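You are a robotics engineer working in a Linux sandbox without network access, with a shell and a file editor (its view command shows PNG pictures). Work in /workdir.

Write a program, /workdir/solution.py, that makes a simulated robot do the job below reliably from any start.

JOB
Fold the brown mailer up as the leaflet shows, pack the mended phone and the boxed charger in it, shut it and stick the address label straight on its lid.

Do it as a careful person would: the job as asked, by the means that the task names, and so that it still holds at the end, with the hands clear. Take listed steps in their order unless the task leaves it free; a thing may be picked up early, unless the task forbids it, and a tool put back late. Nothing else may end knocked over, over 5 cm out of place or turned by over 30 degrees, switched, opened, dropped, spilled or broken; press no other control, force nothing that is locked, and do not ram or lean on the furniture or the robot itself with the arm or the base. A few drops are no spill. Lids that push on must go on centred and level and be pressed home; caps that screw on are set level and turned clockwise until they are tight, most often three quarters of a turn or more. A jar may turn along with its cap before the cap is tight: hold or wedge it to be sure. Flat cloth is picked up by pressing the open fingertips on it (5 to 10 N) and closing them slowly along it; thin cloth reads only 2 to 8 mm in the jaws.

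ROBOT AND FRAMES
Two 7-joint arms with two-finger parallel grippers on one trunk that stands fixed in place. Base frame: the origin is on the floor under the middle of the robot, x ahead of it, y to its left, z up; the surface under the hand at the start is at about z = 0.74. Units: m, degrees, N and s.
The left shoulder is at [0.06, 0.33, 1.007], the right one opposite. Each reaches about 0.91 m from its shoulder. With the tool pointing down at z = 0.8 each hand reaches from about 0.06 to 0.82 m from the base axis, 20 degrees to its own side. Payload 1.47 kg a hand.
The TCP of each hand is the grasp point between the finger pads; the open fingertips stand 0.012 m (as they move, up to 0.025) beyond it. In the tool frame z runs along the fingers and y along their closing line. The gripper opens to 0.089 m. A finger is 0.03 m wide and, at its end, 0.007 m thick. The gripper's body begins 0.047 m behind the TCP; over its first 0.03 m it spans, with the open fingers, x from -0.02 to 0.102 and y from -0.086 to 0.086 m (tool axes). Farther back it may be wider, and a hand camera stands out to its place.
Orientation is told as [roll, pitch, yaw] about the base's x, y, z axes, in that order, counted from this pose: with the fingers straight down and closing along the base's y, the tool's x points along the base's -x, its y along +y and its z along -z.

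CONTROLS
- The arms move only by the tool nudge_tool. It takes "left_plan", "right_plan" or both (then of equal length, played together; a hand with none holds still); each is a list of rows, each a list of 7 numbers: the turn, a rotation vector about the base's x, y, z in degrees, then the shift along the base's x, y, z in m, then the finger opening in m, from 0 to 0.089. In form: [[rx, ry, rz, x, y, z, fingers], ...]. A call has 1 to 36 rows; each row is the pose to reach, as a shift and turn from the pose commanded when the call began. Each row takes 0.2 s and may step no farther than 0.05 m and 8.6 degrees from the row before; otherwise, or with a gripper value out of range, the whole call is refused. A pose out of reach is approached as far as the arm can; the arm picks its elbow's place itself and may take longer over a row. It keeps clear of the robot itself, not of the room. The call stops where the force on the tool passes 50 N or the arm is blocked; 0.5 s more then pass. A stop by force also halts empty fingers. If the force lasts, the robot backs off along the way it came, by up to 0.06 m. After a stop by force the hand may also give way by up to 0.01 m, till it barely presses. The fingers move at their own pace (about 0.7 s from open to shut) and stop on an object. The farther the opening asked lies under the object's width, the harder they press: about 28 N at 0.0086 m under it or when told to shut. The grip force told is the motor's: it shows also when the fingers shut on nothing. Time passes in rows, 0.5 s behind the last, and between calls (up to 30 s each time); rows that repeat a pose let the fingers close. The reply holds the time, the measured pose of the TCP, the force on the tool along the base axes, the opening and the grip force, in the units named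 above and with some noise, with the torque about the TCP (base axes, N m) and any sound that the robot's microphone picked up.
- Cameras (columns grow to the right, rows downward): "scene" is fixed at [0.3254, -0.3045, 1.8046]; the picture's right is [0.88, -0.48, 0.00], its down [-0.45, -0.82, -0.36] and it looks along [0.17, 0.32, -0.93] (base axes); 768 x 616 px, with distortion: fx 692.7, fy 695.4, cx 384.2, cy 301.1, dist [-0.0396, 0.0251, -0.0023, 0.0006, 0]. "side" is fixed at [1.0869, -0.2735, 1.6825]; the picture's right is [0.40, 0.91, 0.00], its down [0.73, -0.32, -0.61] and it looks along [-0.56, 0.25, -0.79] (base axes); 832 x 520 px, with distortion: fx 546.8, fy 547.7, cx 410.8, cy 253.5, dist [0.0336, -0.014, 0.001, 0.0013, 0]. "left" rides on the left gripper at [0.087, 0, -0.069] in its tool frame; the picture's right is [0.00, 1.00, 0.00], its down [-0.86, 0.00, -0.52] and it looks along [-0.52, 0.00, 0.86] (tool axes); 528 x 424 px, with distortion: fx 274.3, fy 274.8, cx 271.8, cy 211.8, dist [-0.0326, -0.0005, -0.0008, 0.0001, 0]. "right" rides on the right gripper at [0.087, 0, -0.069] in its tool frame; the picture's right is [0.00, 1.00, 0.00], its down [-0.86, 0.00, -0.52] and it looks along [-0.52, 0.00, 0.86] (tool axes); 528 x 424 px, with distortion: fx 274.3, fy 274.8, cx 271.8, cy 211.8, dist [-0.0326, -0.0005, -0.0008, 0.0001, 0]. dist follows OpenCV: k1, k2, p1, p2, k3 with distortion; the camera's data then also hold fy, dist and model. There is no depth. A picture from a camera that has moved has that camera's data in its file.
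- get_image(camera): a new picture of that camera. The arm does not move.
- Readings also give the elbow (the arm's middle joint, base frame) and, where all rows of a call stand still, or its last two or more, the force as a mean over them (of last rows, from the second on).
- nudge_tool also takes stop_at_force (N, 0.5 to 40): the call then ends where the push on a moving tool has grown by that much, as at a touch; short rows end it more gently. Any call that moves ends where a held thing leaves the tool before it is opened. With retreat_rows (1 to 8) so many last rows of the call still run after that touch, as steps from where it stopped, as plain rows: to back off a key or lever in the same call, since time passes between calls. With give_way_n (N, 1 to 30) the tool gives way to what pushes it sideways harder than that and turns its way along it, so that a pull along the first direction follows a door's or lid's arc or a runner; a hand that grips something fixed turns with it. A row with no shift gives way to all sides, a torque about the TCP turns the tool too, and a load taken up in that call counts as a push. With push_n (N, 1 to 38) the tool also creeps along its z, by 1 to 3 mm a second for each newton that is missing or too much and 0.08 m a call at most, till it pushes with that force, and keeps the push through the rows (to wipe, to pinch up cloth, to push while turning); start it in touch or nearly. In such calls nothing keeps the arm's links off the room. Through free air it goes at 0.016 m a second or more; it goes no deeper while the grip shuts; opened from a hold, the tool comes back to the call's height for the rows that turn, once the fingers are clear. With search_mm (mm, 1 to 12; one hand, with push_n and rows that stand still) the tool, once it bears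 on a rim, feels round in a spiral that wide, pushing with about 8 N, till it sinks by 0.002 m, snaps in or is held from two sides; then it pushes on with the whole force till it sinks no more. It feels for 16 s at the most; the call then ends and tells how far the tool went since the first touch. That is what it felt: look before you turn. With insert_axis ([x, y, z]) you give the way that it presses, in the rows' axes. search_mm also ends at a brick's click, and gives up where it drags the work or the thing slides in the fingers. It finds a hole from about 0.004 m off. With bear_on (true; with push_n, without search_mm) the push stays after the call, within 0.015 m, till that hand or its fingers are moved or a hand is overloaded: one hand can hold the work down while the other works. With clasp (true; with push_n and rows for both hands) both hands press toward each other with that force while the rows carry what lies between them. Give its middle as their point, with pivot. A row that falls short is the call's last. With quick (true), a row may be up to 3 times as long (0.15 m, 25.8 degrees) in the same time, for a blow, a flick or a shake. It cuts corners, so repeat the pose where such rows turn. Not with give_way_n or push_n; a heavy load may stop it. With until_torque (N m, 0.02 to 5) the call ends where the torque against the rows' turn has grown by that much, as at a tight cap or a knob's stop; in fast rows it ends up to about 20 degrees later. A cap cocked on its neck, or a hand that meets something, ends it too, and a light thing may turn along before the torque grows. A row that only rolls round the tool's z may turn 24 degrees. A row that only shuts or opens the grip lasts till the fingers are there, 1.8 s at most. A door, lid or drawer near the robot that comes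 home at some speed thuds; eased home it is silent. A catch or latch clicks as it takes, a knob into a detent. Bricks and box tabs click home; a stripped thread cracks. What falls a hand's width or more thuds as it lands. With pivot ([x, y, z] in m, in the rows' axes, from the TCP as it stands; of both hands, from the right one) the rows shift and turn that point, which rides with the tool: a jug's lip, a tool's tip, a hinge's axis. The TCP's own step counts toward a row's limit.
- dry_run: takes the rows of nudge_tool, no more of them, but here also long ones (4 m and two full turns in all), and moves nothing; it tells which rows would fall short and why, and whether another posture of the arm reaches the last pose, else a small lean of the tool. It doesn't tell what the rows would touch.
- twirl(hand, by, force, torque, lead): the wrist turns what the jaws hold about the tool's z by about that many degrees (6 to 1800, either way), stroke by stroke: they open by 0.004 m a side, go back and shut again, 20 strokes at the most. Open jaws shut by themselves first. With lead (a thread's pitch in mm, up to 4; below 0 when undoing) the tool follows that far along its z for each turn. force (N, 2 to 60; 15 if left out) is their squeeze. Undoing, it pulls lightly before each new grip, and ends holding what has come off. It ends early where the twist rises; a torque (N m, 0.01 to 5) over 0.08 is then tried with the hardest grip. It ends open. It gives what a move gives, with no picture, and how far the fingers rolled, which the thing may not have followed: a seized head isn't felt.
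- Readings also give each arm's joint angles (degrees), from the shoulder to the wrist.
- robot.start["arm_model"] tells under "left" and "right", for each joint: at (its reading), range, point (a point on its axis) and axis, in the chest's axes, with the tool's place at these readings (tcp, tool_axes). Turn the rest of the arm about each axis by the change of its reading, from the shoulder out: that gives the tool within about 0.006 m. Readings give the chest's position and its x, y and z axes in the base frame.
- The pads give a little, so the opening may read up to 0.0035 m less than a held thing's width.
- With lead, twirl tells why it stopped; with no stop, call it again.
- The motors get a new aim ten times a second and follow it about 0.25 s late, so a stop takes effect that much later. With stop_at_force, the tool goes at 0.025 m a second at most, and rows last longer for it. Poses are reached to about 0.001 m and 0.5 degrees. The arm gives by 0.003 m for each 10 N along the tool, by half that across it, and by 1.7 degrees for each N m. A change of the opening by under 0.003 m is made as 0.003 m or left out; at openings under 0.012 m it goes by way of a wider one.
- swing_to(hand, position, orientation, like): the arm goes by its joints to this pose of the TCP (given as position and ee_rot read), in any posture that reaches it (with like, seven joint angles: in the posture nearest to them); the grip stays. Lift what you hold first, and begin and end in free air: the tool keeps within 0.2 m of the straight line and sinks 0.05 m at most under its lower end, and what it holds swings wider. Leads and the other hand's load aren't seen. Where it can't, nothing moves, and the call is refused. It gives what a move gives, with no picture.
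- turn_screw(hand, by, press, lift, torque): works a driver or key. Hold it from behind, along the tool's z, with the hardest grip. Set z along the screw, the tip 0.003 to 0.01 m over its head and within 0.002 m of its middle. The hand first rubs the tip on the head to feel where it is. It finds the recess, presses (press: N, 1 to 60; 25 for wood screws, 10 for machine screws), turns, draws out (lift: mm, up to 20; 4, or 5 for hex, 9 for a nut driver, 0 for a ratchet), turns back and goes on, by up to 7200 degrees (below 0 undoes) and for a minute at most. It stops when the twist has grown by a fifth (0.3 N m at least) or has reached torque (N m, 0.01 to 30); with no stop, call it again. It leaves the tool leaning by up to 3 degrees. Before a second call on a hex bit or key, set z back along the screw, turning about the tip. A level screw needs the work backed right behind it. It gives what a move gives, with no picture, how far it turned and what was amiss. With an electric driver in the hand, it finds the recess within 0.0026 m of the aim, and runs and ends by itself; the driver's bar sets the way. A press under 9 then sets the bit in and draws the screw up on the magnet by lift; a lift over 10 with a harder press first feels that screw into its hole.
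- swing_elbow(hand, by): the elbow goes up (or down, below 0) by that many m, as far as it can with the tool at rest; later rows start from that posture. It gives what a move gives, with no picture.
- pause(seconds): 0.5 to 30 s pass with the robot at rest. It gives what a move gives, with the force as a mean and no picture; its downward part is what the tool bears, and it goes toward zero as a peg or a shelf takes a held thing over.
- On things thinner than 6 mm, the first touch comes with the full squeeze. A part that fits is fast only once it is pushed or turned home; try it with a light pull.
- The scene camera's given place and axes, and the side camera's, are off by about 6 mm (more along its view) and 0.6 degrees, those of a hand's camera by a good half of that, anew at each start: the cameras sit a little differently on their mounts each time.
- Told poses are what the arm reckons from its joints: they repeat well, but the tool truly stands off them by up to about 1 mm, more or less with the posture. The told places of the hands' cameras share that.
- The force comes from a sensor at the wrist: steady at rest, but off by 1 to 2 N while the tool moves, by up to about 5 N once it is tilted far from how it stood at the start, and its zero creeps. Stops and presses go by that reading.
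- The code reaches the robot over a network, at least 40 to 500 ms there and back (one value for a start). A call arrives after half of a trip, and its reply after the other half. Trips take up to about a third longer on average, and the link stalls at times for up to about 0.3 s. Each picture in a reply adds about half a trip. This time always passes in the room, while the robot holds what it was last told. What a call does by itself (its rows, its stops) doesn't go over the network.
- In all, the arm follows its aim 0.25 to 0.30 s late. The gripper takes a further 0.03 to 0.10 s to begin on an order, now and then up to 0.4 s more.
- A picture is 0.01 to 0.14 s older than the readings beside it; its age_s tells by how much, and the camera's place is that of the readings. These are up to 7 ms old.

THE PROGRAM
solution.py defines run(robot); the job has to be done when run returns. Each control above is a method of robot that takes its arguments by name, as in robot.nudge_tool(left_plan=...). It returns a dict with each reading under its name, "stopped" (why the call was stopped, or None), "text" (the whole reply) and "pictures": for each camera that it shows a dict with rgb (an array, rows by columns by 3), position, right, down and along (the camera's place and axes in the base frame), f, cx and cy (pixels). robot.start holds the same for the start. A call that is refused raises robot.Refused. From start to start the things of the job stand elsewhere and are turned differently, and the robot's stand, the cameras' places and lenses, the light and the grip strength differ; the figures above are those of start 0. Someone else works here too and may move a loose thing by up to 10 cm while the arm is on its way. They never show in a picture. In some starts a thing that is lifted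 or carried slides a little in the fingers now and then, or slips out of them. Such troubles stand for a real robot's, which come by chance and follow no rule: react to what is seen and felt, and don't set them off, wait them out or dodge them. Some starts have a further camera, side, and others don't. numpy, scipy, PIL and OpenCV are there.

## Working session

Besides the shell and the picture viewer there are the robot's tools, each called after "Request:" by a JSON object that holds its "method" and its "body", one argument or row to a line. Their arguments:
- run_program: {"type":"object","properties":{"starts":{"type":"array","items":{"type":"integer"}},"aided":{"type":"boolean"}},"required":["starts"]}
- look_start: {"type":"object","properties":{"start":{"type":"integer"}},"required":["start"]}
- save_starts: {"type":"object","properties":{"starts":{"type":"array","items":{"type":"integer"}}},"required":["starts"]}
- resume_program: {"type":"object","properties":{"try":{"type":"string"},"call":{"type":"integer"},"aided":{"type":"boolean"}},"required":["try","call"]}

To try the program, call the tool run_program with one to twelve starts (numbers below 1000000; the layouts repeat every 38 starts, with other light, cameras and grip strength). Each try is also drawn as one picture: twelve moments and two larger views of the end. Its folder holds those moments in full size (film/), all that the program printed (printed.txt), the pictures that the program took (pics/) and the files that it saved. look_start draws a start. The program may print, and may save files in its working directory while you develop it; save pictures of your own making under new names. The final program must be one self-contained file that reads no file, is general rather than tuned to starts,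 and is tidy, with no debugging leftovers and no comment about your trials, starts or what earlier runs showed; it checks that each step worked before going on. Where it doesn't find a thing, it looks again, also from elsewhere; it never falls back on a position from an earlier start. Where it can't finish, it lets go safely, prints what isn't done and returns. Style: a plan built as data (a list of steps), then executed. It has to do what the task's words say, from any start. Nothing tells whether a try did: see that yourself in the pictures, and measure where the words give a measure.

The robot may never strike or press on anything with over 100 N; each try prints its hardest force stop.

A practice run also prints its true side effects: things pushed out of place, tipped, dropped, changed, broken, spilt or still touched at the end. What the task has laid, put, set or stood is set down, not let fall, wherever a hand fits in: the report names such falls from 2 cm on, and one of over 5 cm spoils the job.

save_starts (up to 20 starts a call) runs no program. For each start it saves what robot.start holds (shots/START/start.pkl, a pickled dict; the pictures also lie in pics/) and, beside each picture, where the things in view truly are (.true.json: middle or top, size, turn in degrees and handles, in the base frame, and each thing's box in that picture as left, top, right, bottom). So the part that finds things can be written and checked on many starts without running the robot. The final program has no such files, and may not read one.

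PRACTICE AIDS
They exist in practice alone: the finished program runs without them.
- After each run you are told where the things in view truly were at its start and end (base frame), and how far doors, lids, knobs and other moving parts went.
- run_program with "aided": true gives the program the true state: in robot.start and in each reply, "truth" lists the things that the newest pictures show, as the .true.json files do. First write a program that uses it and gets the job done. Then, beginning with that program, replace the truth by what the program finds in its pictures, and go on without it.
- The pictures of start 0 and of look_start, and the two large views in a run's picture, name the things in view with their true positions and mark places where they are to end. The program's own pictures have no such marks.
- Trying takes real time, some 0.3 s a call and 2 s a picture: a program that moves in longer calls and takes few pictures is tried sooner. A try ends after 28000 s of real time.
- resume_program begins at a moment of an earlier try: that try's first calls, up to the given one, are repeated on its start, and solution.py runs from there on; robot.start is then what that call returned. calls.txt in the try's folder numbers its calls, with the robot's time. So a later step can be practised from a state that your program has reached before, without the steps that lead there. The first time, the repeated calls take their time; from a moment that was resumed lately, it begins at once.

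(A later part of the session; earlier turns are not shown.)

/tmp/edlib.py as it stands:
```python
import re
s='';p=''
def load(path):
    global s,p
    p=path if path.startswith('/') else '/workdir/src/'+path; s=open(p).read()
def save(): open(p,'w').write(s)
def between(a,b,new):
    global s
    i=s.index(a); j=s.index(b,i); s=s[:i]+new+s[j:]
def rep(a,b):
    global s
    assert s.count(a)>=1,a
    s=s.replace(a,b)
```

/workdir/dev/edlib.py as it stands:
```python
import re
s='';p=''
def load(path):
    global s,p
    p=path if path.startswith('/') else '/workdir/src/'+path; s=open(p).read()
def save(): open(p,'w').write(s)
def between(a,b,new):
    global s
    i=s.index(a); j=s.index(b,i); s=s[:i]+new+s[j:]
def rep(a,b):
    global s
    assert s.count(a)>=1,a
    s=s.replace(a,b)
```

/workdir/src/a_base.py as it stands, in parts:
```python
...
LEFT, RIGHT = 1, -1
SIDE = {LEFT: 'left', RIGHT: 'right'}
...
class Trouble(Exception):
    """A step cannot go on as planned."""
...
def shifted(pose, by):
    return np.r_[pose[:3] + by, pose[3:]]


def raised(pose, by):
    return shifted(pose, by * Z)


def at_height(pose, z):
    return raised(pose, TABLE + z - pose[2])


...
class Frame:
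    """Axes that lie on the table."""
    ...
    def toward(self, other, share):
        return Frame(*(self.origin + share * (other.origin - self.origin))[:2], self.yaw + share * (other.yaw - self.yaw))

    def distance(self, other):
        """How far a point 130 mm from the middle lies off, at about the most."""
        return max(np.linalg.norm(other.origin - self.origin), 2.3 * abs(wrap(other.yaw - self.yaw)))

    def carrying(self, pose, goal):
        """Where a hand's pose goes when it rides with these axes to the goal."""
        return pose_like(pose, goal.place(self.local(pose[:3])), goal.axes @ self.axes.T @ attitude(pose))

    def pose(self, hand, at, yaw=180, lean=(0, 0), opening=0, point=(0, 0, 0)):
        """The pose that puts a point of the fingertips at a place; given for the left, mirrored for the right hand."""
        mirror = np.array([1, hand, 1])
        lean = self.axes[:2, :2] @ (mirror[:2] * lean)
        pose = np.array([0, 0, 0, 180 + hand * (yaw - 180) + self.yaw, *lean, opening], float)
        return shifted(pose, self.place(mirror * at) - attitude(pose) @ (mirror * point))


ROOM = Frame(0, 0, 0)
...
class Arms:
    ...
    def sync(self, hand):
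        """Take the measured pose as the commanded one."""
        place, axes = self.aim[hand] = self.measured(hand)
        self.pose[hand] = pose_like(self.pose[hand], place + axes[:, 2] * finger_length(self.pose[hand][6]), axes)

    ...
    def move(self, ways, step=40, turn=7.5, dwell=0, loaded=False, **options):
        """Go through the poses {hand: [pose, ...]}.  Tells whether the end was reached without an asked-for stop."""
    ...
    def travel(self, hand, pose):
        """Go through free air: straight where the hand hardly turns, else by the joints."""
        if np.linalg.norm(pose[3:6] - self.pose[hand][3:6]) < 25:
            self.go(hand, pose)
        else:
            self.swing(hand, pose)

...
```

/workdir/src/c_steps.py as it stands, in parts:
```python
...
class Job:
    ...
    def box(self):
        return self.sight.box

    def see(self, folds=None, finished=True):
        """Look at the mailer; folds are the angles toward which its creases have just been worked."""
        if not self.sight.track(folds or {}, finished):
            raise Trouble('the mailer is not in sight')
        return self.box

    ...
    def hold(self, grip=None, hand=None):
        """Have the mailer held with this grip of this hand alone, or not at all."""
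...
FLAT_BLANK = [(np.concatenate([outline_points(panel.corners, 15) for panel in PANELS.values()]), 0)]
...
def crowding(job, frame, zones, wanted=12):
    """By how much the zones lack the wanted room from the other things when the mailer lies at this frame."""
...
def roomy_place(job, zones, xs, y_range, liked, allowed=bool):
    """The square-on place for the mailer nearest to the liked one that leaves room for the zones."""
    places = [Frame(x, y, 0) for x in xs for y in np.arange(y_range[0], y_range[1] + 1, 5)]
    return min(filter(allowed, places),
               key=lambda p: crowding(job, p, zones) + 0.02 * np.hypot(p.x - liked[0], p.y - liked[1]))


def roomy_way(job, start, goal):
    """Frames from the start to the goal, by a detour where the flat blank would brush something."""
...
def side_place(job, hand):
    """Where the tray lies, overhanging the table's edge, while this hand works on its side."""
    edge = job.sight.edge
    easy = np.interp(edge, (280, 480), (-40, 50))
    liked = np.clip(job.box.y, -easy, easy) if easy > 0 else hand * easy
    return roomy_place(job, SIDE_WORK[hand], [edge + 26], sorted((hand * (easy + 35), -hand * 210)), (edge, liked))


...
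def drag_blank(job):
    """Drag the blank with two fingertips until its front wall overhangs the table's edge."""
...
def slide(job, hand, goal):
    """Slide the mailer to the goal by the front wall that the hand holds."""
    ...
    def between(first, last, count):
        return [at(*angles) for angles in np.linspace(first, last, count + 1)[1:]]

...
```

```bash
cd /workdir; dev/lg 094_start132 240 | sed -n 1,30p; echo ......; dev/lg 094_start125 260 | sed -n '/== pack the phone/,/== pack the charger/p'; for s in 132 125 136 121; do echo == $s; dev/lg 094_start$s 200 | grep -E 'AMISS|REFUSED|ELBOW|LOST|note\[|TILT|real|preload|dragged blank' | grep -v -E 'held thing left|as was asked|click' ; done
```

```text
== find the things @0
  3   23s survey [survey] 1464/1503 s0.68 s0.85 s0.69 s0.83 edge 282.5{'board': [600.0, -183.0, -90.0], 'feeder': [578.0, 429.0, -18.0], 'phone': [655.0, -183.0, -0.0], 'charger': [538.0, -183.0, -90.0]} 443 164 -25.0 e(1.0 1.4 -0.5)  | l 7
== crease the back wall @18
  4   38s track [crease_back_wall/drag_blank] 434/449  443 164 -25.3 e(1.1 0.6 -0.2)  | l -78 140 190 F0 -0 0 o0.0 | r 60 -148 190 F0 -0 0 o0.0
  5   41s track [crease_back_wall/drag_blank] 276/291  443 164 -25.3 e(0.9 1.0 -0.2)  | l -24 135 45 F0 -0 0 o0.0 | r 29 -100 45 F0 0 0 o0.0
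      preload  | l -23 136 3 F-3 0 10 o0.0 | r 29 -100 3 F-3 -4 10 o0.0
   note[crease_back_wall/drag_blank]: ['stopped in row 29 (left hand): the force on the tool passed its limit at 50 N (the readings are from after the stop); the commanded pose is now the measured one']
  6   66s track [let_go] 12/387 10/416 16/441 11/452 176/333 336/346 339/348 339/348  381 33 -4.0 e(1.1 0.1 -0.0)  | l 116 326 200 F-0 -0 0 o11.9 | r -30 -47 200 F-0 -0 0 o11.9
   AMISS stopped in row 29 (left hand): the force on the tool passed its limit at 50 N (the readings are from after the stop); the commanded pose is now the measured one
== crease the back wall @40
  7   71s track [crease_back_wall/drag_blank] 367/375  381 33 -4.0 e(1.1 0.4 -0.0)  | l -22 159 190 F-0 0 0 o11.9 | r 1 -160 190 F-0 0 -0 o11.9
  8   73s track [crease_back_wall/drag_blank] 220/225  381 33 -3.9 e(0.7 0.9 -0.1)  | l -2 126 45 F-0 -0 0 o0.0 | r 6 -116 45 F0 0 0 o0.0
      preload  | l -3 127 3 F-5 2 13 o0.0 | r 7 -115 3 F-4 -3 11 o0.0
      dragged blank  | l -33 75 3 F-1 6 14 o0.0 | r -3 -163 3 F1 4 9 o0.0
  9   82s track [crease_back_wall/drag_blank] 206/210  364 -5 1.5 e(0.7 0.1 -0.3)  | l -8 115 45 F-0 -0 0 o0.0 | r -2 -127 45 F-0 0 -0 o0.0
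 10   95s track [crease_back_wall] 157/164  365 -4 1.0 e(0.6 0.6 0.1)  | l -137 42 20 F0 -1 1 o0.0 | r 93 -50 5 F-7 -3 20 o52.5
   note[crease_back_wall/lift]: ['stopped in row 3 (right hand): the held thing left the tool; the commanded pose is now the measured one']
 11  117s track [] 260/271 260/271 260/271 140/285  366 -2 0.0 e(0.2 0.2 0.3)  | l -81 40 105 F-0 -1 1 o0.0 | r 42 -171 190 F-0 -0 -0 o0.0
== stand the back wall up @76
 12  132s track [stand_back_wall] 173/185  366 -3 0.4 e(1.2 0.2 -0.3)  | l -30 -20 9 F-3 5 21 o0.0 | r 149 -103 200 F-0 0 0 o0.0
 13  154s track [] 193/198 188/193 98/220 109/248  365 -3 0.0 e(0.9 0.1 0.1)  | l -70 21 130 F-0 -2 1 o0.0 | r -6 -212 185 F-0 0 0 o0.0
== stand the front wall up @96
 14  167s track [take_base] 200/208  365 -3 0.0 e(0.0 0.3 0.1)  | l -134 43 30 F0 -1 1 o0.0 | r 20 -201 200 F-0 0 0 o0.0
 15  175s track [take_base] 153/160  366 -3 0.0 e(0.5 0.9 0.2)  | l -135 43 30 F0 -1 1 o0.0 | r 15 -50 3 F-6 -4 20 o45.1
   note[release_base/lift]: ['stopped in row 3 (right hand): the held thing left the tool; the commanded pose is now the measured one']
 16  193s track [] 262/272 216/237 213/235 213/232  369 -2 -1.0 e(-0.3 0.8 -0.4)  | l -88 100 105 F-0 -1 1 o0.0 | r 22 -200 200 F-0 0 -0 o0.0
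== fold the right front ear in @119
 17  201s track [carry/take_front_wall] 241/251  369 -2 -1.0 e(1.1 0.8 -0.4)  | l 15 199 200 F-0 -0 -0 o0.0 | r 20 -200 200 F-0 0 0 o0.0
 18  207s track [carry/take_front_wall] 223/229  365 -2 -1.0 e(0.6 0.7 -0.6)  | l -56 58 37 F-3 3 10 o2.8 | r 26 -199 200 F-0 -0 0 o0.0
 19  216s track [ready_side/carry] 130/135  308 39 0.0 e(1.3 0.8 -0.2)  | l 75 199 200 F-0 0 -0 o25.9 | r 77 -241 200 F-0 0 0 o0.0
......
== pack the phone @362
 49  617s find [pack/hover_over/look_for] s0.84 phone [645.0, -285.0, -15.0] e(-0.3 0.3 0.2) true [0.645, -0.285, 0.754] y-105.0 t0 z[0.746, 0.762] 494 -25 -0.3 e(1.0 -0.3 -0.1) lw=93 rw=94  | l -20 230 170 F0 -1 -0 o88.9 | r 153 -258 129 F-0 -0 -0 o83.5
 50  622s find [pack/hover_over] s0.87 phone [645.0, -285.0, -15.0] e(0.4 0.3 0.1) true [0.645, -0.285, 0.754] y-105.0 t0 z[0.746, 0.762] 494 -25 -0.3 e(1.0 -0.3 -0.1) lw=93 rw=94  | l -20 230 170 F0 -1 -0 o88.9 | r 152 -258 60 F0 -1 -0 o83.5
   note[pack/lay_in_box/carried]: ['stopped in row 4 (right hand): the held thing left the tool; the commanded pose is now the measured one']
 51  638s track [let_go] 445/455  494 -25 -0.3 e(-0.2 0.4 -0.1) lw=93 rw=94  | l -9 200 200 F0 -0 -0 o40.0 | r -9 -200 201 F0 -1 -0 o57.6
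   AMISS stopped in row 4 (right hand): the held thing left the tool; the commanded pose is now the measured one
== pack the phone @386
 52  645s find [pack/hover_over/look_for] s0.83 phone [645.0, -284.0, -14.0] e(-0.0 0.1 -0.5) true [0.645, -0.284, 0.754] y-104.0 t0 z[0.746, 0.762] 494 -25 -0.3 e(-0.2 0.4 -0.1) lw=93 rw=94  | l -21 230 170 F-0 -1 -0 o88.9 | r 154 -259 131 F0 -1 -0 o85.0
 53  649s find [pack/hover_over] s0.87 phone [645.0, -284.0, -14.0] e(-0.0 0.1 -0.1) true [0.645, -0.284, 0.754] y-104.0 t0 z[0.746, 0.762] 494 -25 -0.3 e(-0.2 0.4 -0.1) lw=93 rw=94  | l -21 230 170 F-0 -1 0 o88.9 | r 153 -258 61 F0 -1 -0 o85.0
 54  658s track [pack/lay_in_box] 340/374  494 -25 0.0 e(0.0 -0.4 -0.2) lw=93 rw=94  | l -20 231 170 F0 -1 -0 o88.9 | r -25 -179 41 F0 -1 -2 o58.0
   note[pack/lay_in_box/set_down]: ["stopped in row 5 (right hand): the force on the tool changed by as much as was asked; the commanded pose now lies on the row's line, as far along as the tool got"]
 55  671s find [pack/lay_in_box] s0.67 phone [491.0, -26.0, -89.0] e(-0.2 0.0 0.7) true [0.491, -0.026, 0.751] y-180.0 t0 z[0.743, 0.759] 492 -26 0.0 e(1.2 0.2 -0.2) lid=-46 tuck=56 lw=93 rw=94  | l -20 231 170 F-0 -0 -0 o88.9 | r -11 -0 121 F0 -0 -0 o66.2
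== pack the charger @411
== 132
      preload  | l -23 136 3 F-3 0 10 o0.0 | r 29 -100 3 F-3 -4 10 o0.0
   note[crease_back_wall/drag_blank]: ['stopped in row 29 (left hand): the force on the tool passed its limit at 50 N (the readings are from after the stop); the commanded pose is now the measured one
   AMISS stopped in row 29 (left hand): the force on the tool passed its limit at 50 N (the readings are from after the stop); the commanded pose is now the measured one
      preload  | l -3 127 3 F-5 2 13 o0.0 | r 7 -115 3 F-4 -3 11 o0.0
      dragged blank  | l -33 75 3 F-1 6 14 o0.0 | r -3 -163 3 F1 4 9 o0.0
   note[raise_side]: ["right hand out of reach, approached as far as the arm can: row 6 (row 6: the arm would meet the robot's body; short by 0.004 m and 0.0 degrees)"]
   note[raise_side]: ["right hand out of reach, approached as far as the arm can: row 1 (row 1: the arm would meet the robot's body; short by 0.004 m and 0.0 degrees)"]
   note[raise_side]: ["right hand out of reach, approached as far as the arm can: row 3 (row 3: the arm would meet the robot's body; short by 0.006 m and 0.0 degrees)"]
 26  284s track [carry/take_front_wall] 148/165  305 39 0.0 e(0.7 2.0 -0.3) TILT3  | l -60 57 37 F-1 -0 3 o2.8 | r 80 -280 201 F0 0 0 o0.0
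   note[raise_side]: ["left hand out of reach, approached as far as the arm can: row 6 (row 6: the arm would meet the robot's body; short by 0.004 m and 0.0 degrees)"]
   note[raise_side]: ["left hand out of reach, approached as far as the arm can: row 1 (row 1: the arm would meet the robot's body; short by 0.004 m and 0.0 degrees)"]
   note[raise_side]: ["left hand out of reach, approached as far as the arm can: row 3 (row 3: the arm would meet the robot's body; short by 0.005 m and 0.0 degrees)"]
   REFUSED swing_to it found no way there; nothing moved
real 1765.1451234817505
== 125
      preload  | l 13 122 3 F-3 1 8 o0.0 | r 19 -120 3 F-2 -2 8 o0.0
      dragged blank  | l -141 115 3 F4 1 7 o0.0 | r -124 -126 3 F1 -1 9 o0.0
      preload  | l 2 121 3 F-2 0 10 o0.0 | r 4 -121 3 F-3 -2 10 o0.0
      dragged blank  | l -14 119 3 F4 1 8 o0.0 | r -8 -122 3 F0 -1 8 o0.0
 24  286s track [carry/take_front_wall] 142/153  402 17 0.0 e(-1.1 1.4 -0.3) TILT2  | l -59 57 37 F-0 -1 2 o2.9 | r -3 -248 200 F0 -0 -0 o0.0
 32  372s track [take_front_wall] 163/166  401 -31 0.0 e(-1.6 0.9 0.2) TILT2  | l 43 210 200 F0 -1 0 o0.0 | r -58 -58 37 F-0 1 1 o2.9
 35  433s track [] 198/224 199/226 172/250 136/203  454 -20 0.0 e(-1.0 -1.3 -0.1) TILT4  | l -11 204 200 F-0 -1 0 o88.9 | r -52 -56 38 F-0 -0 0 o2.9
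   REFUSED swing_to it found no way there; nothing moved
real 1828.0907516479492
== 136
      preload  | l -40 120 3 F-2 2 8 o0.0 | r 59 -102 3 F-5 -3 12 o0.0
      dragged blank  | l -206 -42 3 F3 2 10 o0.0 | r 31 -87 3 F1 -5 11 o0.0
      preload  | l -4 122 3 F-3 3 12 o0.0 | r 11 -119 3 F-4 -2 12 o0.0
      dragged blank  | l -39 107 3 F3 1 9 o0.0 | r 10 -126 3 F0 2 10 o0.0
      preload  | l -1 121 3 F-4 3 13 o0.0 | r 3 -120 3 F-5 -1 13 o0.0
      dragged blank  | l -8 118 3 F4 1 8 o0.0 | r 3 -121 3 F-1 -1 11 o0.0
   note[raise_side]: ["right hand out of reach, approached as far as the arm can: row 6 (row 6: the arm would meet the robot's body; short by 0.004 m and 0.0 degrees)"]
   note[raise_side]: ["right hand out of reach, approached as far as the arm can: row 1 (row 1: the arm would meet the robot's body; short by 0.004 m and 0.0 degrees)"]
 26  297s track [carry/take_front_wall] 103/108  304 39 0.0 e(-1.6 1.2 -0.5) TILT3  | l -58 56 38 F1 -0 2 o2.8 | r 85 -279 200 F-0 -0 0 o0.0
   note[raise_side]: ["left hand out of reach, approached as far as the arm can: row 6 (row 6: the arm would meet the robot's body; short by 0.006 m and 0.0 degrees)"]
   note[raise_side]: ["left hand out of reach, approached as far as the arm can: row 1 (row 1: the arm would meet the robot's body; short by 0.005 m and 0.0 degrees)"]
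real 1916.9780576229095
== 121
      preload  | l -20 113 3 F-2 2 9 o0.0 | r 36 -122 3 F-4 -2 11 o0.0
      dragged blank  | l -142 134 3 F0 -1 9 o0.0 | r 27 -36 3 F-1 -4 12 o0.0
      preload  | l -1 120 3 F-4 3 11 o0.0 | r 3 -121 3 F-2 -1 10 o0.0
      dragged blank  | l -10 118 3 F3 2 8 o0.0 | r 1 -122 3 F1 0 7 o0.0
 38  410s track [] 306/345 293/322 266/360 251/345  404 -23 0.0 e(-0.9 -2.5 -0.1) TILT2  | l -12 203 200 F0 -0 -0 o88.4 | r -53 -55 37 F0 1 8 o2.9
real 1692.5921680927277
```

```bash
cd /workdir; sed -n 368,392p runs/094_start125/calls.txt | cut -c1-330; echo; sed -n 26,36p runs/094_start132/calls.txt | cut -c1-400; ls runs/094_start125 runs/094_start125/film
```

```text
368 617.6 s get_image
369 618.0 s get_image
370 618.4 s get_image
371 621.6 s nudge_tool
372 621.9 s get_image
373 622.3 s get_image
374 622.6 s get_image
375 625.1 s nudge_tool
376 626.8 s nudge_tool
377 628.2 s nudge_tool
378 629.2 s nudge_tool
379 630.8 s nudge_tool
380 632.3 s nudge_tool
381 634.9 s nudge_tool
382 635.9 s nudge_tool
383 638.5 s swing_to
384 638.7 s get_image
385 639.2 s get_image
386 639.5 s get_image
387 640.9 s nudge_tool
388 645.0 s nudge_tool
389 645.3 s get_image
390 645.7 s get_image
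391 646.1 s get_image
392 648.6 s nudge_tool

26 41.2 s get_image
27 41.4 s get_image
28 43.1 s nudge_tool
29 49.5 s nudge_tool
30 50.9 s nudge_tool
31 53.7 s nudge_tool
32 56.5 s nudge_tool
33 58.9 s swing_to
34 60.3 s nudge_tool
35 63.1 s nudge_tool
36 64.2 s nudge_tool
runs/094_start125:
calls.txt
film
film.png
log.txt
pics
printed.txt
rec.pkl
solution.py

runs/094_start125/film:
00_0s.png
01_77s.png
02_185s.png
03_331s.png
04_433s.png
05_524s.png
06_606s.png
07_645s.png
08_679s.png
09_737s.png
10_768s.png
11_830s.png
```

```bash
cd /workdir; cat > /tmp/e5.py <<'EOF'
import sys; sys.path.insert(0,'/workdir/dev')
import edlib as E
E.load('c_steps.py')
E.between('def roomy_way(job, start, goal):','def side_place','''def roomy_way(job, start, goal, longest):
    """The first stretch, at most this long, of a way of frames to the goal on which the flat blank brushes nothing."""
    def way(forward, sideways, turned):
        via = Frame(start.x + forward * (goal.x - start.x), (start.y + goal.y) / 2 + sideways,
                    start.yaw + turned * (goal.yaw - start.yaw))
        return [a.toward(b, t) for a, b in ((start, via), (via, goal)) for t in (0.25, 0.5, 0.75, 1)]

    def lengths(frames):
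        return np.cumsum([a.distance(b) for a, b in zip([start] + frames, frames)])

    def cost(frames):
        return sum(crowding(job, frame, FLAT_BLANK, 6) for frame in frames) + 0.1 * lengths(frames)[-1]

    best = min(itertools.starmap(way, itertools.product((0.5, 0, 1), (0, -25, 25, -50, 50), (0.5, 0.15, 0.85))), key=cost)
    return best[:max(1, np.sum(lengths(best) < longest))]


''')
E.between('def drag_blank(job):','def slide(job','''def drag_blank(job):
    """Drag the blank until its front wall overhangs the table's edge, in strokes that keep each fingertip on one panel."""
    arms, edge = job.arms, job.sight.edge
    liked = min(side_place(job, RIGHT).y, np.interp(edge, (380, 480), (-20, -110)))
    goal = roomy_place(job, FLAT_BLANK, [edge + 78], (-170, np.interp(edge, (280, 380), (-10, 40))), (edge, liked))
    job.hold()
    for hand in SIDE:
        arms.travel(hand, ROOM.pose(hand, (job.box.x - 10, 160 + hand * job.box.y, 190), 270))
    hover = None
    for _ in range(18):
        start = job.see()
        if abs(start.x - goal.x) < 4 and abs(start.y - goal.y) < 14 and abs(start.yaw) < 2.5:
            return
        way = roomy_way(job, start, goal, 105)
        end = way[-1]
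        slip = 0.12 * (end.origin - start.origin)
        touch = {hand: shifted(Frame(start.x, start.y, start.yaw / 2).pose(hand, (0, 124, 6), 270), -slip) for hand in SIDE}
        if hover is None or hover.distance(start) > 15:
            hover = start
            arms.move({h: [at_height(arms.pose[h], 110), at_height(touch[h], 110), at_height(touch[h], 45)] for h in SIDE},
                      dwell=1)
            continue
        arms.move({h: [at_height(touch[h], 45), raised(touch[h], 20), touch[h], raised(touch[h], -4), raised(touch[h], -8)]
                   for h in SIDE}, dwell=1)
        job.note('preload')
        beyond = 1.12 + min(0.5, 2 / start.distance(end))
        arms.move({h: [start.carrying(arms.pose[h], start.toward(frame, beyond)) for frame in way] for h in SIDE},
                  step=9, turn=4, dwell=1)
        job.note('dragged blank')
        arms.move({h: [at_height(arms.pose[h], 45)] for h in SIDE}, dwell=1)
        for hand in SIDE:
            arms.sync(hand)
        hover = job.sight.box = end
    raise Trouble('the blank does not follow the fingers')


''')
E.save()
EOF
python3 /tmp/e5.py; grep -h -E 'preload|dragged blank|drag_blank' runs/09[34]_*/log.txt | cut -c1-170 | head -70
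```

```text
  4   40s track [crease_back_wall/drag_blank] 385/393  535 73 -55.1 e(-0.3 -0.3 -0.1)  | l -138 83 190 F-0 -0 0 o0.0 | r 126 -100 190 F-0 -0 0 o0.0
  5   42s track [crease_back_wall/drag_blank] 223/234  535 73 -55.1 e(-0.4 0.3 -0.1)  | l -60 121 45 F-0 -0 0 o0.0 | r 52 -94 45 F0 0 -0 o0.0
      preload  | l -59 122 4 F-4 1 11 o0.0 | r 52 -92 3 F-3 -3 10 o0.0
      dragged blank  | l -96 -127 4 F2 5 12 o0.0 | r 143 -128 3 F-0 2 9 o0.0
  6   53s track [crease_back_wall/drag_blank] 245/256  461 -11 -2.8 e(-0.3 0.1 -0.3)  | l -94 86 45 F-0 0 -0 o0.0 | r 56 -104 45 F0 0 -0 o0.0
      preload  | l -2 122 4 F-4 3 12 o0.0 | r 4 -119 3 F-3 -2 10 o0.0
      dragged blank  | l -9 111 4 F3 4 10 o0.0 | r 11 -128 3 F-2 2 9 o0.0
  7   59s track [crease_back_wall/drag_blank] 244/252  460 -21 0.0 e(-0.2 0.5 -0.3)  | l -9 120 45 F0 0 0 o0.0 | r 3 -123 45 F0 -0 -0 o0.0
  4   46s track [crease_back_wall/drag_blank] 443/455  498 43 -33.2 e(0.1 0.8 -0.1)  | l -95 128 190 F-0 -0 0 o0.0 | r 79 -140 190 F-0 -1 -0 o0.0
  5   50s track [crease_back_wall/drag_blank] 290/299  498 43 -33.2 e(0.3 0.7 -0.1)  | l -29 127 46 F-1 -0 0 o0.0 | r 39 -104 45 F1 0 0 o0.0
      preload  | l -28 129 3 F-2 0 8 o0.0 | r 40 -103 2 F-3 -2 9 o0.0
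      dragged blank  | l -144 -32 3 F2 4 11 o0.0 | r 50 -172 2 F0 1 9 o0.0
  6   61s track [crease_back_wall/drag_blank] 219/225  416 -13 -4.3 e(0.2 0.2 -0.2)  | l -69 104 46 F-0 0 0 o0.0 | r 36 -113 45 F-0 -0 -0 o0.0
      preload  | l -3 121 3 F-3 2 11 o0.0 | r 6 -120 2 F-3 -2 9 o0.0
      dragged blank  | l -21 110 3 F2 2 9 o0.0 | r 10 -127 2 F-1 2 8 o0.0
  7   69s track [crease_back_wall/drag_blank] 201/206  410 -20 -0.3 e(0.1 0.6 -0.3)  | l -12 119 45 F-1 0 0 o0.0 | r 6 -122 46 F0 0 -0 o0.0
  4   39s track [crease_back_wall/drag_blank] 375/395  605 68 24.1 e(1.0 0.0 -0.1)  | l 56 151 190 F-0 0 0 o0.0 | r -74 -142 190 F0 0 0 o0.0
  5   42s track [crease_back_wall/drag_blank] 234/251  605 68 24.1 e(0.7 0.2 -0.2)  | l 36 129 45 F-0 0 -0 o0.0 | r -14 -108 45 F0 -0 1 o0.0
      preload  | l 37 129 3 F-3 2 9 o0.0 | r -13 -108 3 F-3 -2 8 o0.0
      dragged blank  | l -10 -3 3 F-0 4 10 o0.0 | r -162 -190 3 F1 2 8 o0.0
  6   51s track [crease_back_wall/drag_blank] 231/251  568 -50 1.6 e(0.5 0.3 -0.2)  | l 30 110 45 F0 0 0 o0.0 | r -39 -122 45 F-0 0 0 o0.0
      preload  | l 3 121 3 F-3 2 9 o0.0 | r 0 -121 3 F-3 -0 9 o0.0
      dragged blank  | l -4 120 3 F2 0 6 o0.0 | r -13 -122 3 F2 0 7 o0.0
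  7   58s track [crease_back_wall/drag_blank] 204/223  558 -51 0.3 e(0.6 0.9 -0.1)  | l -1 121 45 F0 0 0 o0.0 | r -5 -122 45 F-0 0 0 o0.0
  4   45s track [crease_back_wall/drag_blank] 477/492  427 20 -4.0 e(0.4 0.2 -0.4)  | l -22 159 190 F0 0 0 o0.0 | r 2 -160 190 F0 0 0 o0.0
  5   48s track [crease_back_wall/drag_blank] 298/308  427 20 -4.0 e(0.6 0.6 -0.4)  | l 3 126 45 F-0 -0 0 o0.0 | r 12 -116 45 F0 -0 0 o0.0
      preload  | l 4 126 3 F-3 2 11 o0.0 | r 13 -115 3 F-4 -3 12 o0.0
      dragged blank  | l -79 74 3 F3 3 9 o0.0 | r -48 -163 3 F3 1 8 o0.0
  6   57s track [crease_back_wall/drag_blank] 256/259  366 -19 -0.6 e(0.1 0.6 -0.1)  | l -16 118 45 F0 0 0 o0.0 | r -2 -123 45 F0 0 0 o0.0
      preload  | l 0 121 3 F-4 2 12 o0.0 | r 3 -120 3 F-3 -2 12 o0.0
      dragged blank  | l -7 118 3 F3 2 9 o0.0 | r -1 -122 3 F4 0 9 o0.0
  7   64s track [crease_back_wall/drag_blank] 252/255  361 -21 0.0 e(0.1 0.8 -0.2)  | l -5 120 45 F0 -0 0 o0.0 | r -1 -122 45 F0 0 0 o0.0
  4   38s track [crease_back_wall/drag_blank] 361/367  442 -85 -27.0 e(-0.6 -0.8 -0.1)  | l -82 138 190 F-0 0 -0 o0.0 | r 64 -147 190 F0 0 0 o0.0
  5   40s track [crease_back_wall/drag_blank] 244/252  442 -85 -27.0 e(-0.0 -1.3 -0.0)  | l -22 113 45 F-0 0 -0 o0.0 | r 35 -122 46 F0 0 0 o0.0
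      preload  | l -20 113 3 F-2 2 9 o0.0 | r 36 -122 3 F-4 -2 11 o0.0
      dragged blank  | l -142 134 3 F0 -1 9 o0.0 | r 27 -36 3 F-1 -4 12 o0.0
  6   48s track [crease_back_wall/drag_blank] 225/235  414 -18 -1.6 e(-0.6 -1.1 0.0)  | l -43 118 45 F-0 0 -0 o0.0 | r 36 -110 45 F0 0 0 o0.0
      preload  | l -1 120 3 F-4 3 11 o0.0 | r 3 -121 3 F-2 -1 10 o0.0
      dragged blank  | l -10 118 3 F3 2 8 o0.0 | r 1 -122 3 F1 0 7 o0.0
  7   54s track [crease_back_wall/drag_blank] 233/238  410 -19 -0.3 e(-0.3 -1.1 -0.1)  | l -8 121 45 F0 0 -0 o0.0 | r -0 -122 46 F0 -0 0 o0.0
  4   41s track [crease_back_wall/drag_blank] 446/460  591 41 -2.8 e(-0.2 0.4 0.1)  | l -18 160 190 F0 0 0 o0.0 | r -2 -159 191 F0 0 -0 o0.0
  5   44s track [crease_back_wall/drag_blank] 281/295  591 41 -2.8 e(-0.3 0.3 0.1)  | l 12 122 45 F0 -0 0 o0.0 | r 18 -120 45 F-0 0 -0 o0.0
      preload  | l 13 122 3 F-3 1 8 o0.0 | r 19 -120 3 F-2 -2 8 o0.0
      dragged blank  | l -141 115 3 F4 1 7 o0.0 | r -124 -126 3 F1 -1 9 o0.0
  6   54s track [crease_back_wall/drag_blank] 212/220  472 41 -1.2 e(-0.5 0.5 0.0)  | l -23 120 45 F0 -0 -0 o0.0 | r -10 -121 45 F-0 -0 -1 o0.0
      preload  | l 2 121 3 F-2 0 10 o0.0 | r 4 -121 3 F-3 -2 10 o0.0
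      dragged blank  | l -14 119 3 F4 1 8 o0.0 | r -8 -122 3 F0 -1 8 o0.0
  7   61s track [crease_back_wall/drag_blank] 209/216  460 40 -0.3 e(-0.2 0.6 0.0)  | l -5 120 45 F0 -0 -0 o0.0 | r -0 -123 45 F0 -0 -0 o0.0
  4   38s track [crease_back_wall/drag_blank] 434/449  443 164 -25.3 e(1.1 0.6 -0.2)  | l -78 140 190 F0 -0 0 o0.0 | r 60 -148 190 F0 -0 0 o0.0
  5   41s track [crease_back_wall/drag_blank] 276/291  443 164 -25.3 e(0.9 1.0 -0.2)  | l -24 135 45 F0 -0 0 o0.0 | r 29 -100 45 F0 0 0 o0.0
      preload  | l -23 136 3 F-3 0 10 o0.0 | r 29 -100 3 F-3 -4 10 o0.0
   note[crease_back_wall/drag_blank]: ['stopped in row 29 (left hand): the force on the tool passed its limit at 50 N (the readings are from after the stop); the commande
  7   71s track [crease_back_wall/drag_blank] 367/375  381 33 -4.0 e(1.1 0.4 -0.0)  | l -22 159 190 F-0 0 0 o11.9 | r 1 -160 190 F-0 0 -0 o11.9
  8   73s track [crease_back_wall/drag_blank] 220/225  381 33 -3.9 e(0.7 0.9 -0.1)  | l -2 126 45 F-0 -0 0 o0.0 | r 6 -116 45 F0 0 0 o0.0
      preload  | l -3 127 3 F-5 2 13 o0.0 | r 7 -115 3 F-4 -3 11 o0.0
      dragged blank  | l -33 75 3 F-1 6 14 o0.0 | r -3 -163 3 F1 4 9 o0.0
  9   82s track [crease_back_wall/drag_blank] 206/210  364 -5 1.5 e(0.7 0.1 -0.3)  | l -8 115 45 F-0 -0 0 o0.0 | r -2 -127 45 F-0 0 -0 o0.0
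  4   42s track [crease_back_wall/drag_blank] 400/404  462 -32 -48.2 e(-0.4 -1.2 -0.0)  | l -127 100 190 F0 -0 0 o0.0 | r 112 -114 190 F-0 -0 0 o0.0
  5   45s track [crease_back_wall/drag_blank] 292/301  462 -32 -48.3 e(-0.1 -0.7 -0.0)  | l -40 118 45 F-0 -0 -0 o0.0 | r 58 -103 45 F-0 0 0 o0.0
      preload  | l -40 120 3 F-2 2 8 o0.0 | r 59 -102 3 F-5 -3 12 o0.0
      dragged blank  | l -206 -42 3 F3 2 10 o0.0 | r 31 -87 3 F1 -5 11 o0.0
  6   57s track [crease_back_wall/drag_blank] 254/256  377 -12 -7.0 e(-0.8 0.0 0.0)  | l -98 96 45 F0 -0 -0 o0.0 | r 50 -96 45 F-0 0 0 o0.0
  7   61s track [crease_back_wall/drag_blank] 246/252  377 -12 -7.0 e(-0.6 0.0 0.0)  | l -5 122 44 F0 -0 0 o0.0 | r 9 -120 45 F-0 -0 -0 o0.0
      preload  | l -4 122 3 F-3 3 12 o0.0 | r 11 -119 3 F-4 -2 12 o0.0
      dragged blank  | l -39 107 3 F3 1 9 o0.0 | r 10 -126 3 F0 2 10 o0.0
  8   68s track [crease_back_wall/drag_blank] 231/236  364 -19 -1.2 e(-0.5 0.1 -0.3)  | l -20 118 45 F0 -0 -0 o0.0 | r 8 -122 45 F-0 -0 -0 o0.0
      preload  | l -1 121 3 F-4 3 13 o0.0 | r 3 -120 3 F-5 -1 13 o0.0
      dragged blank  | l -8 118 3 F4 1 8 o0.0 | r 3 -121 3 F-1 -1 11 o0.0
  9   75s track [crease_back_wall/drag_blank] 238/241  363 -19 -0.9 e(-0.6 0.1 -0.0)  | l -11 120 45 F0 -0 -0 o0.0 | r -0 -123 46 F-0 0 0 o0.0
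```

```bash
cd /workdir; cat > /tmp/e6.py <<'EOF'
import sys; sys.path.insert(0,'/workdir/dev')
import edlib as E
E.load('c_steps.py')
E.rep('''    """Drag the blank until its front wall overhangs the table's edge, in strokes that keep each fingertip on one panel."""''',
'''    """Drag the blank until its front wall overhangs the table's edge; short strokes keep the fingertips off its slots."""''')
E.save()
EOF
python3 /tmp/e6.py; src/mk h_log.py; dev/fk | grep -v ^style | tail -30; sed -n 1,200p dev/fake2.py | grep -n -i -E 'drag|slip' 
```

```text
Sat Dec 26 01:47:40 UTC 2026
85:    if c>0: job.robot.warn('drag brush',c)Traceback (most recent call last):
  File "/workdir/dev/fake2.py", line 91, in <module>
    with contextlib.redirect_stdout(out): G['run'](f)
                                          ~~~~~~~~^^^
  File "<string>", line 1822, in run
  File "<string>", line 1717, in run
  File "<string>", line 1817, in attempt
  File "<string>", line 1703, in attempt
  File "<string>", line 1108, in crease_back_wall
  File "<string>", line 1040, in drag_blank
TypeError: rw() takes 3 positional arguments but 4 were given
Traceback (most recent call last):
  File "/workdir/dev/fake2.py", line 91, in <module>
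    with contextlib.redirect_stdout(out): G['run'](f)
                                          ~~~~~~~~^^^
  File "<string>", line 1822, in run
  File "<string>", line 1717, in run
  File "<string>", line 1817, in attempt
  File "<string>", line 1703, in attempt
  File "<string>", line 1108, in crease_back_wall
  File "<string>", line 1040, in drag_blank
TypeError: rw() takes 3 positional arguments but 4 were given
```

```bash
cd /workdir; sed -n 60,110p dev/fake2.py
```

```text
        for t in np.linspace(0,1,16): s.j[h]=j0+(j1-j0)*t; s.check(h,e,True)
        s.aim[h]=np.array(position),R; s.t+=1+np.abs(j1-j0).max()/55
        return s.read()
EDGES={0:330,1:380,2:430,3:330,4:430,5:430,6:380,7:280,8:430,9:280,10:330,11:380,12:480,13:380,14:380,15:430,16:330,17:480,18:280,19:380,20:280,21:280,22:280,23:430,24:380,25:280,26:330,27:430,28:280,29:380,30:280,31:380,32:330,33:430,34:330,35:330,36:380,37:380}
class Sight(G['_Sight']):
    def __init__(s,robot,arms):
        super().__init__(robot,arms); s.T=T=truth(robot.n); s.box=G['true_frame'](T); s.edge=EDGES[robot.n]; robot.sight=s; s.trail=[]; s.labelled=0
        p,c=[1000*np.array(T[n]['centre']) for n in('mended phone','boxed charger')]; b=p+(c-p)*55/117; L=G['true_thing'](T,'label')[0]
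        s.places=dict(board=Frame(b[0],b[1],T['mended phone']['yaw']),feeder=Frame(*L.place((47,0,0))[:2],L.yaw),phone=G['true_thing'](T,'phone')[0],charger=G['true_thing'](T,'charger')[0]); s.L=L
    def pictures(s,*a): return []
    def survey(s,v): pass
    def obstacles(s): return [o for o,n in zip(super().obstacles(),s.places) if n!='label' and not s.in_mailer(o[0])]
    def find(s,name):
        if name=='label':
            s.labelled+=1; s.places['label']=s.L if s.labelled<3 else s.box
            if s.labelled==3: return None
        return s.places[name]
    def track(s,folds,finished=True):
        s.folds={**s.folds,**folds}; w=where()
        if not s.trail or s.trail[-1]!=(round(s.box.x),round(s.box.y)): s.trail.append((round(s.box.x),round(s.box.y)))
        return True
G['Sight']=Sight
_rw=G['roomy_way']
def rw(job,a,b):
    w=_rw(job,a,b); c=max(G['crowding'](job,f,G['FLAT_BLANK'],0) for f in w)
    if c>0: job.robot.warn('drag brush',c)
    return w
G['roomy_way']=rw
ALL={}; V='-v' in sys.argv
for n in [int(x) for x in sys.argv[1:] if x!='-v']:
    f=Fake(n); out=io.StringIO()
    with contextlib.redirect_stdout(out): G['run'](f)
    bad=[l for l in out.getvalue().split('\n') if l and not l.endswith((': done','askew.'))][:1]
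    print('style',n,f.sight.trail[-4:],[t[6:26] for t in G['G_STYLES'][-2:]])
    if V or bad: print('== layout',n,'edge',f.sight.edge,'time %.0f'%f.t,f.sight.trail,bad)
    for (w,k),(v,m) in f.seen.items():
        if k=='J4' and v<175 or k=='other' and v<(-15 if 'label' in w else -25): continue
        ALL.setdefault((w,k),[]).append('%d:%.0f'%(n,v)+(' '+m if V else ''))
for k,v in sorted(ALL.items()): print(*k,' '.join(v))
```

```bash
cd /workdir; sed -i 's/def rw(job,a,b):/def rw(job,a,b,l):/; s/w=_rw(job,a,b); /w=_rw(job,a,b,l); /' dev/fake2.py; dev/fk | grep -v ^style | tail -30
```

```text
carry:1074/release_side_wall:983 wall 22:431 7:431
crease_back_wall:1108/drag_blank:1040 drag brush 18:15 11:9
lay_label:1614 other 30:-14
lay_label:1616 other 30:-14
stand_back_wall:1154 reach 17:3
take_front_wall:996/wait:847 wall 22:431 7:431
take_side_wall:969/wait:847 wall 7:430
```

```bash
cd /workdir; src/mk h_log.py
```

```text
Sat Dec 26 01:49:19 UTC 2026
```

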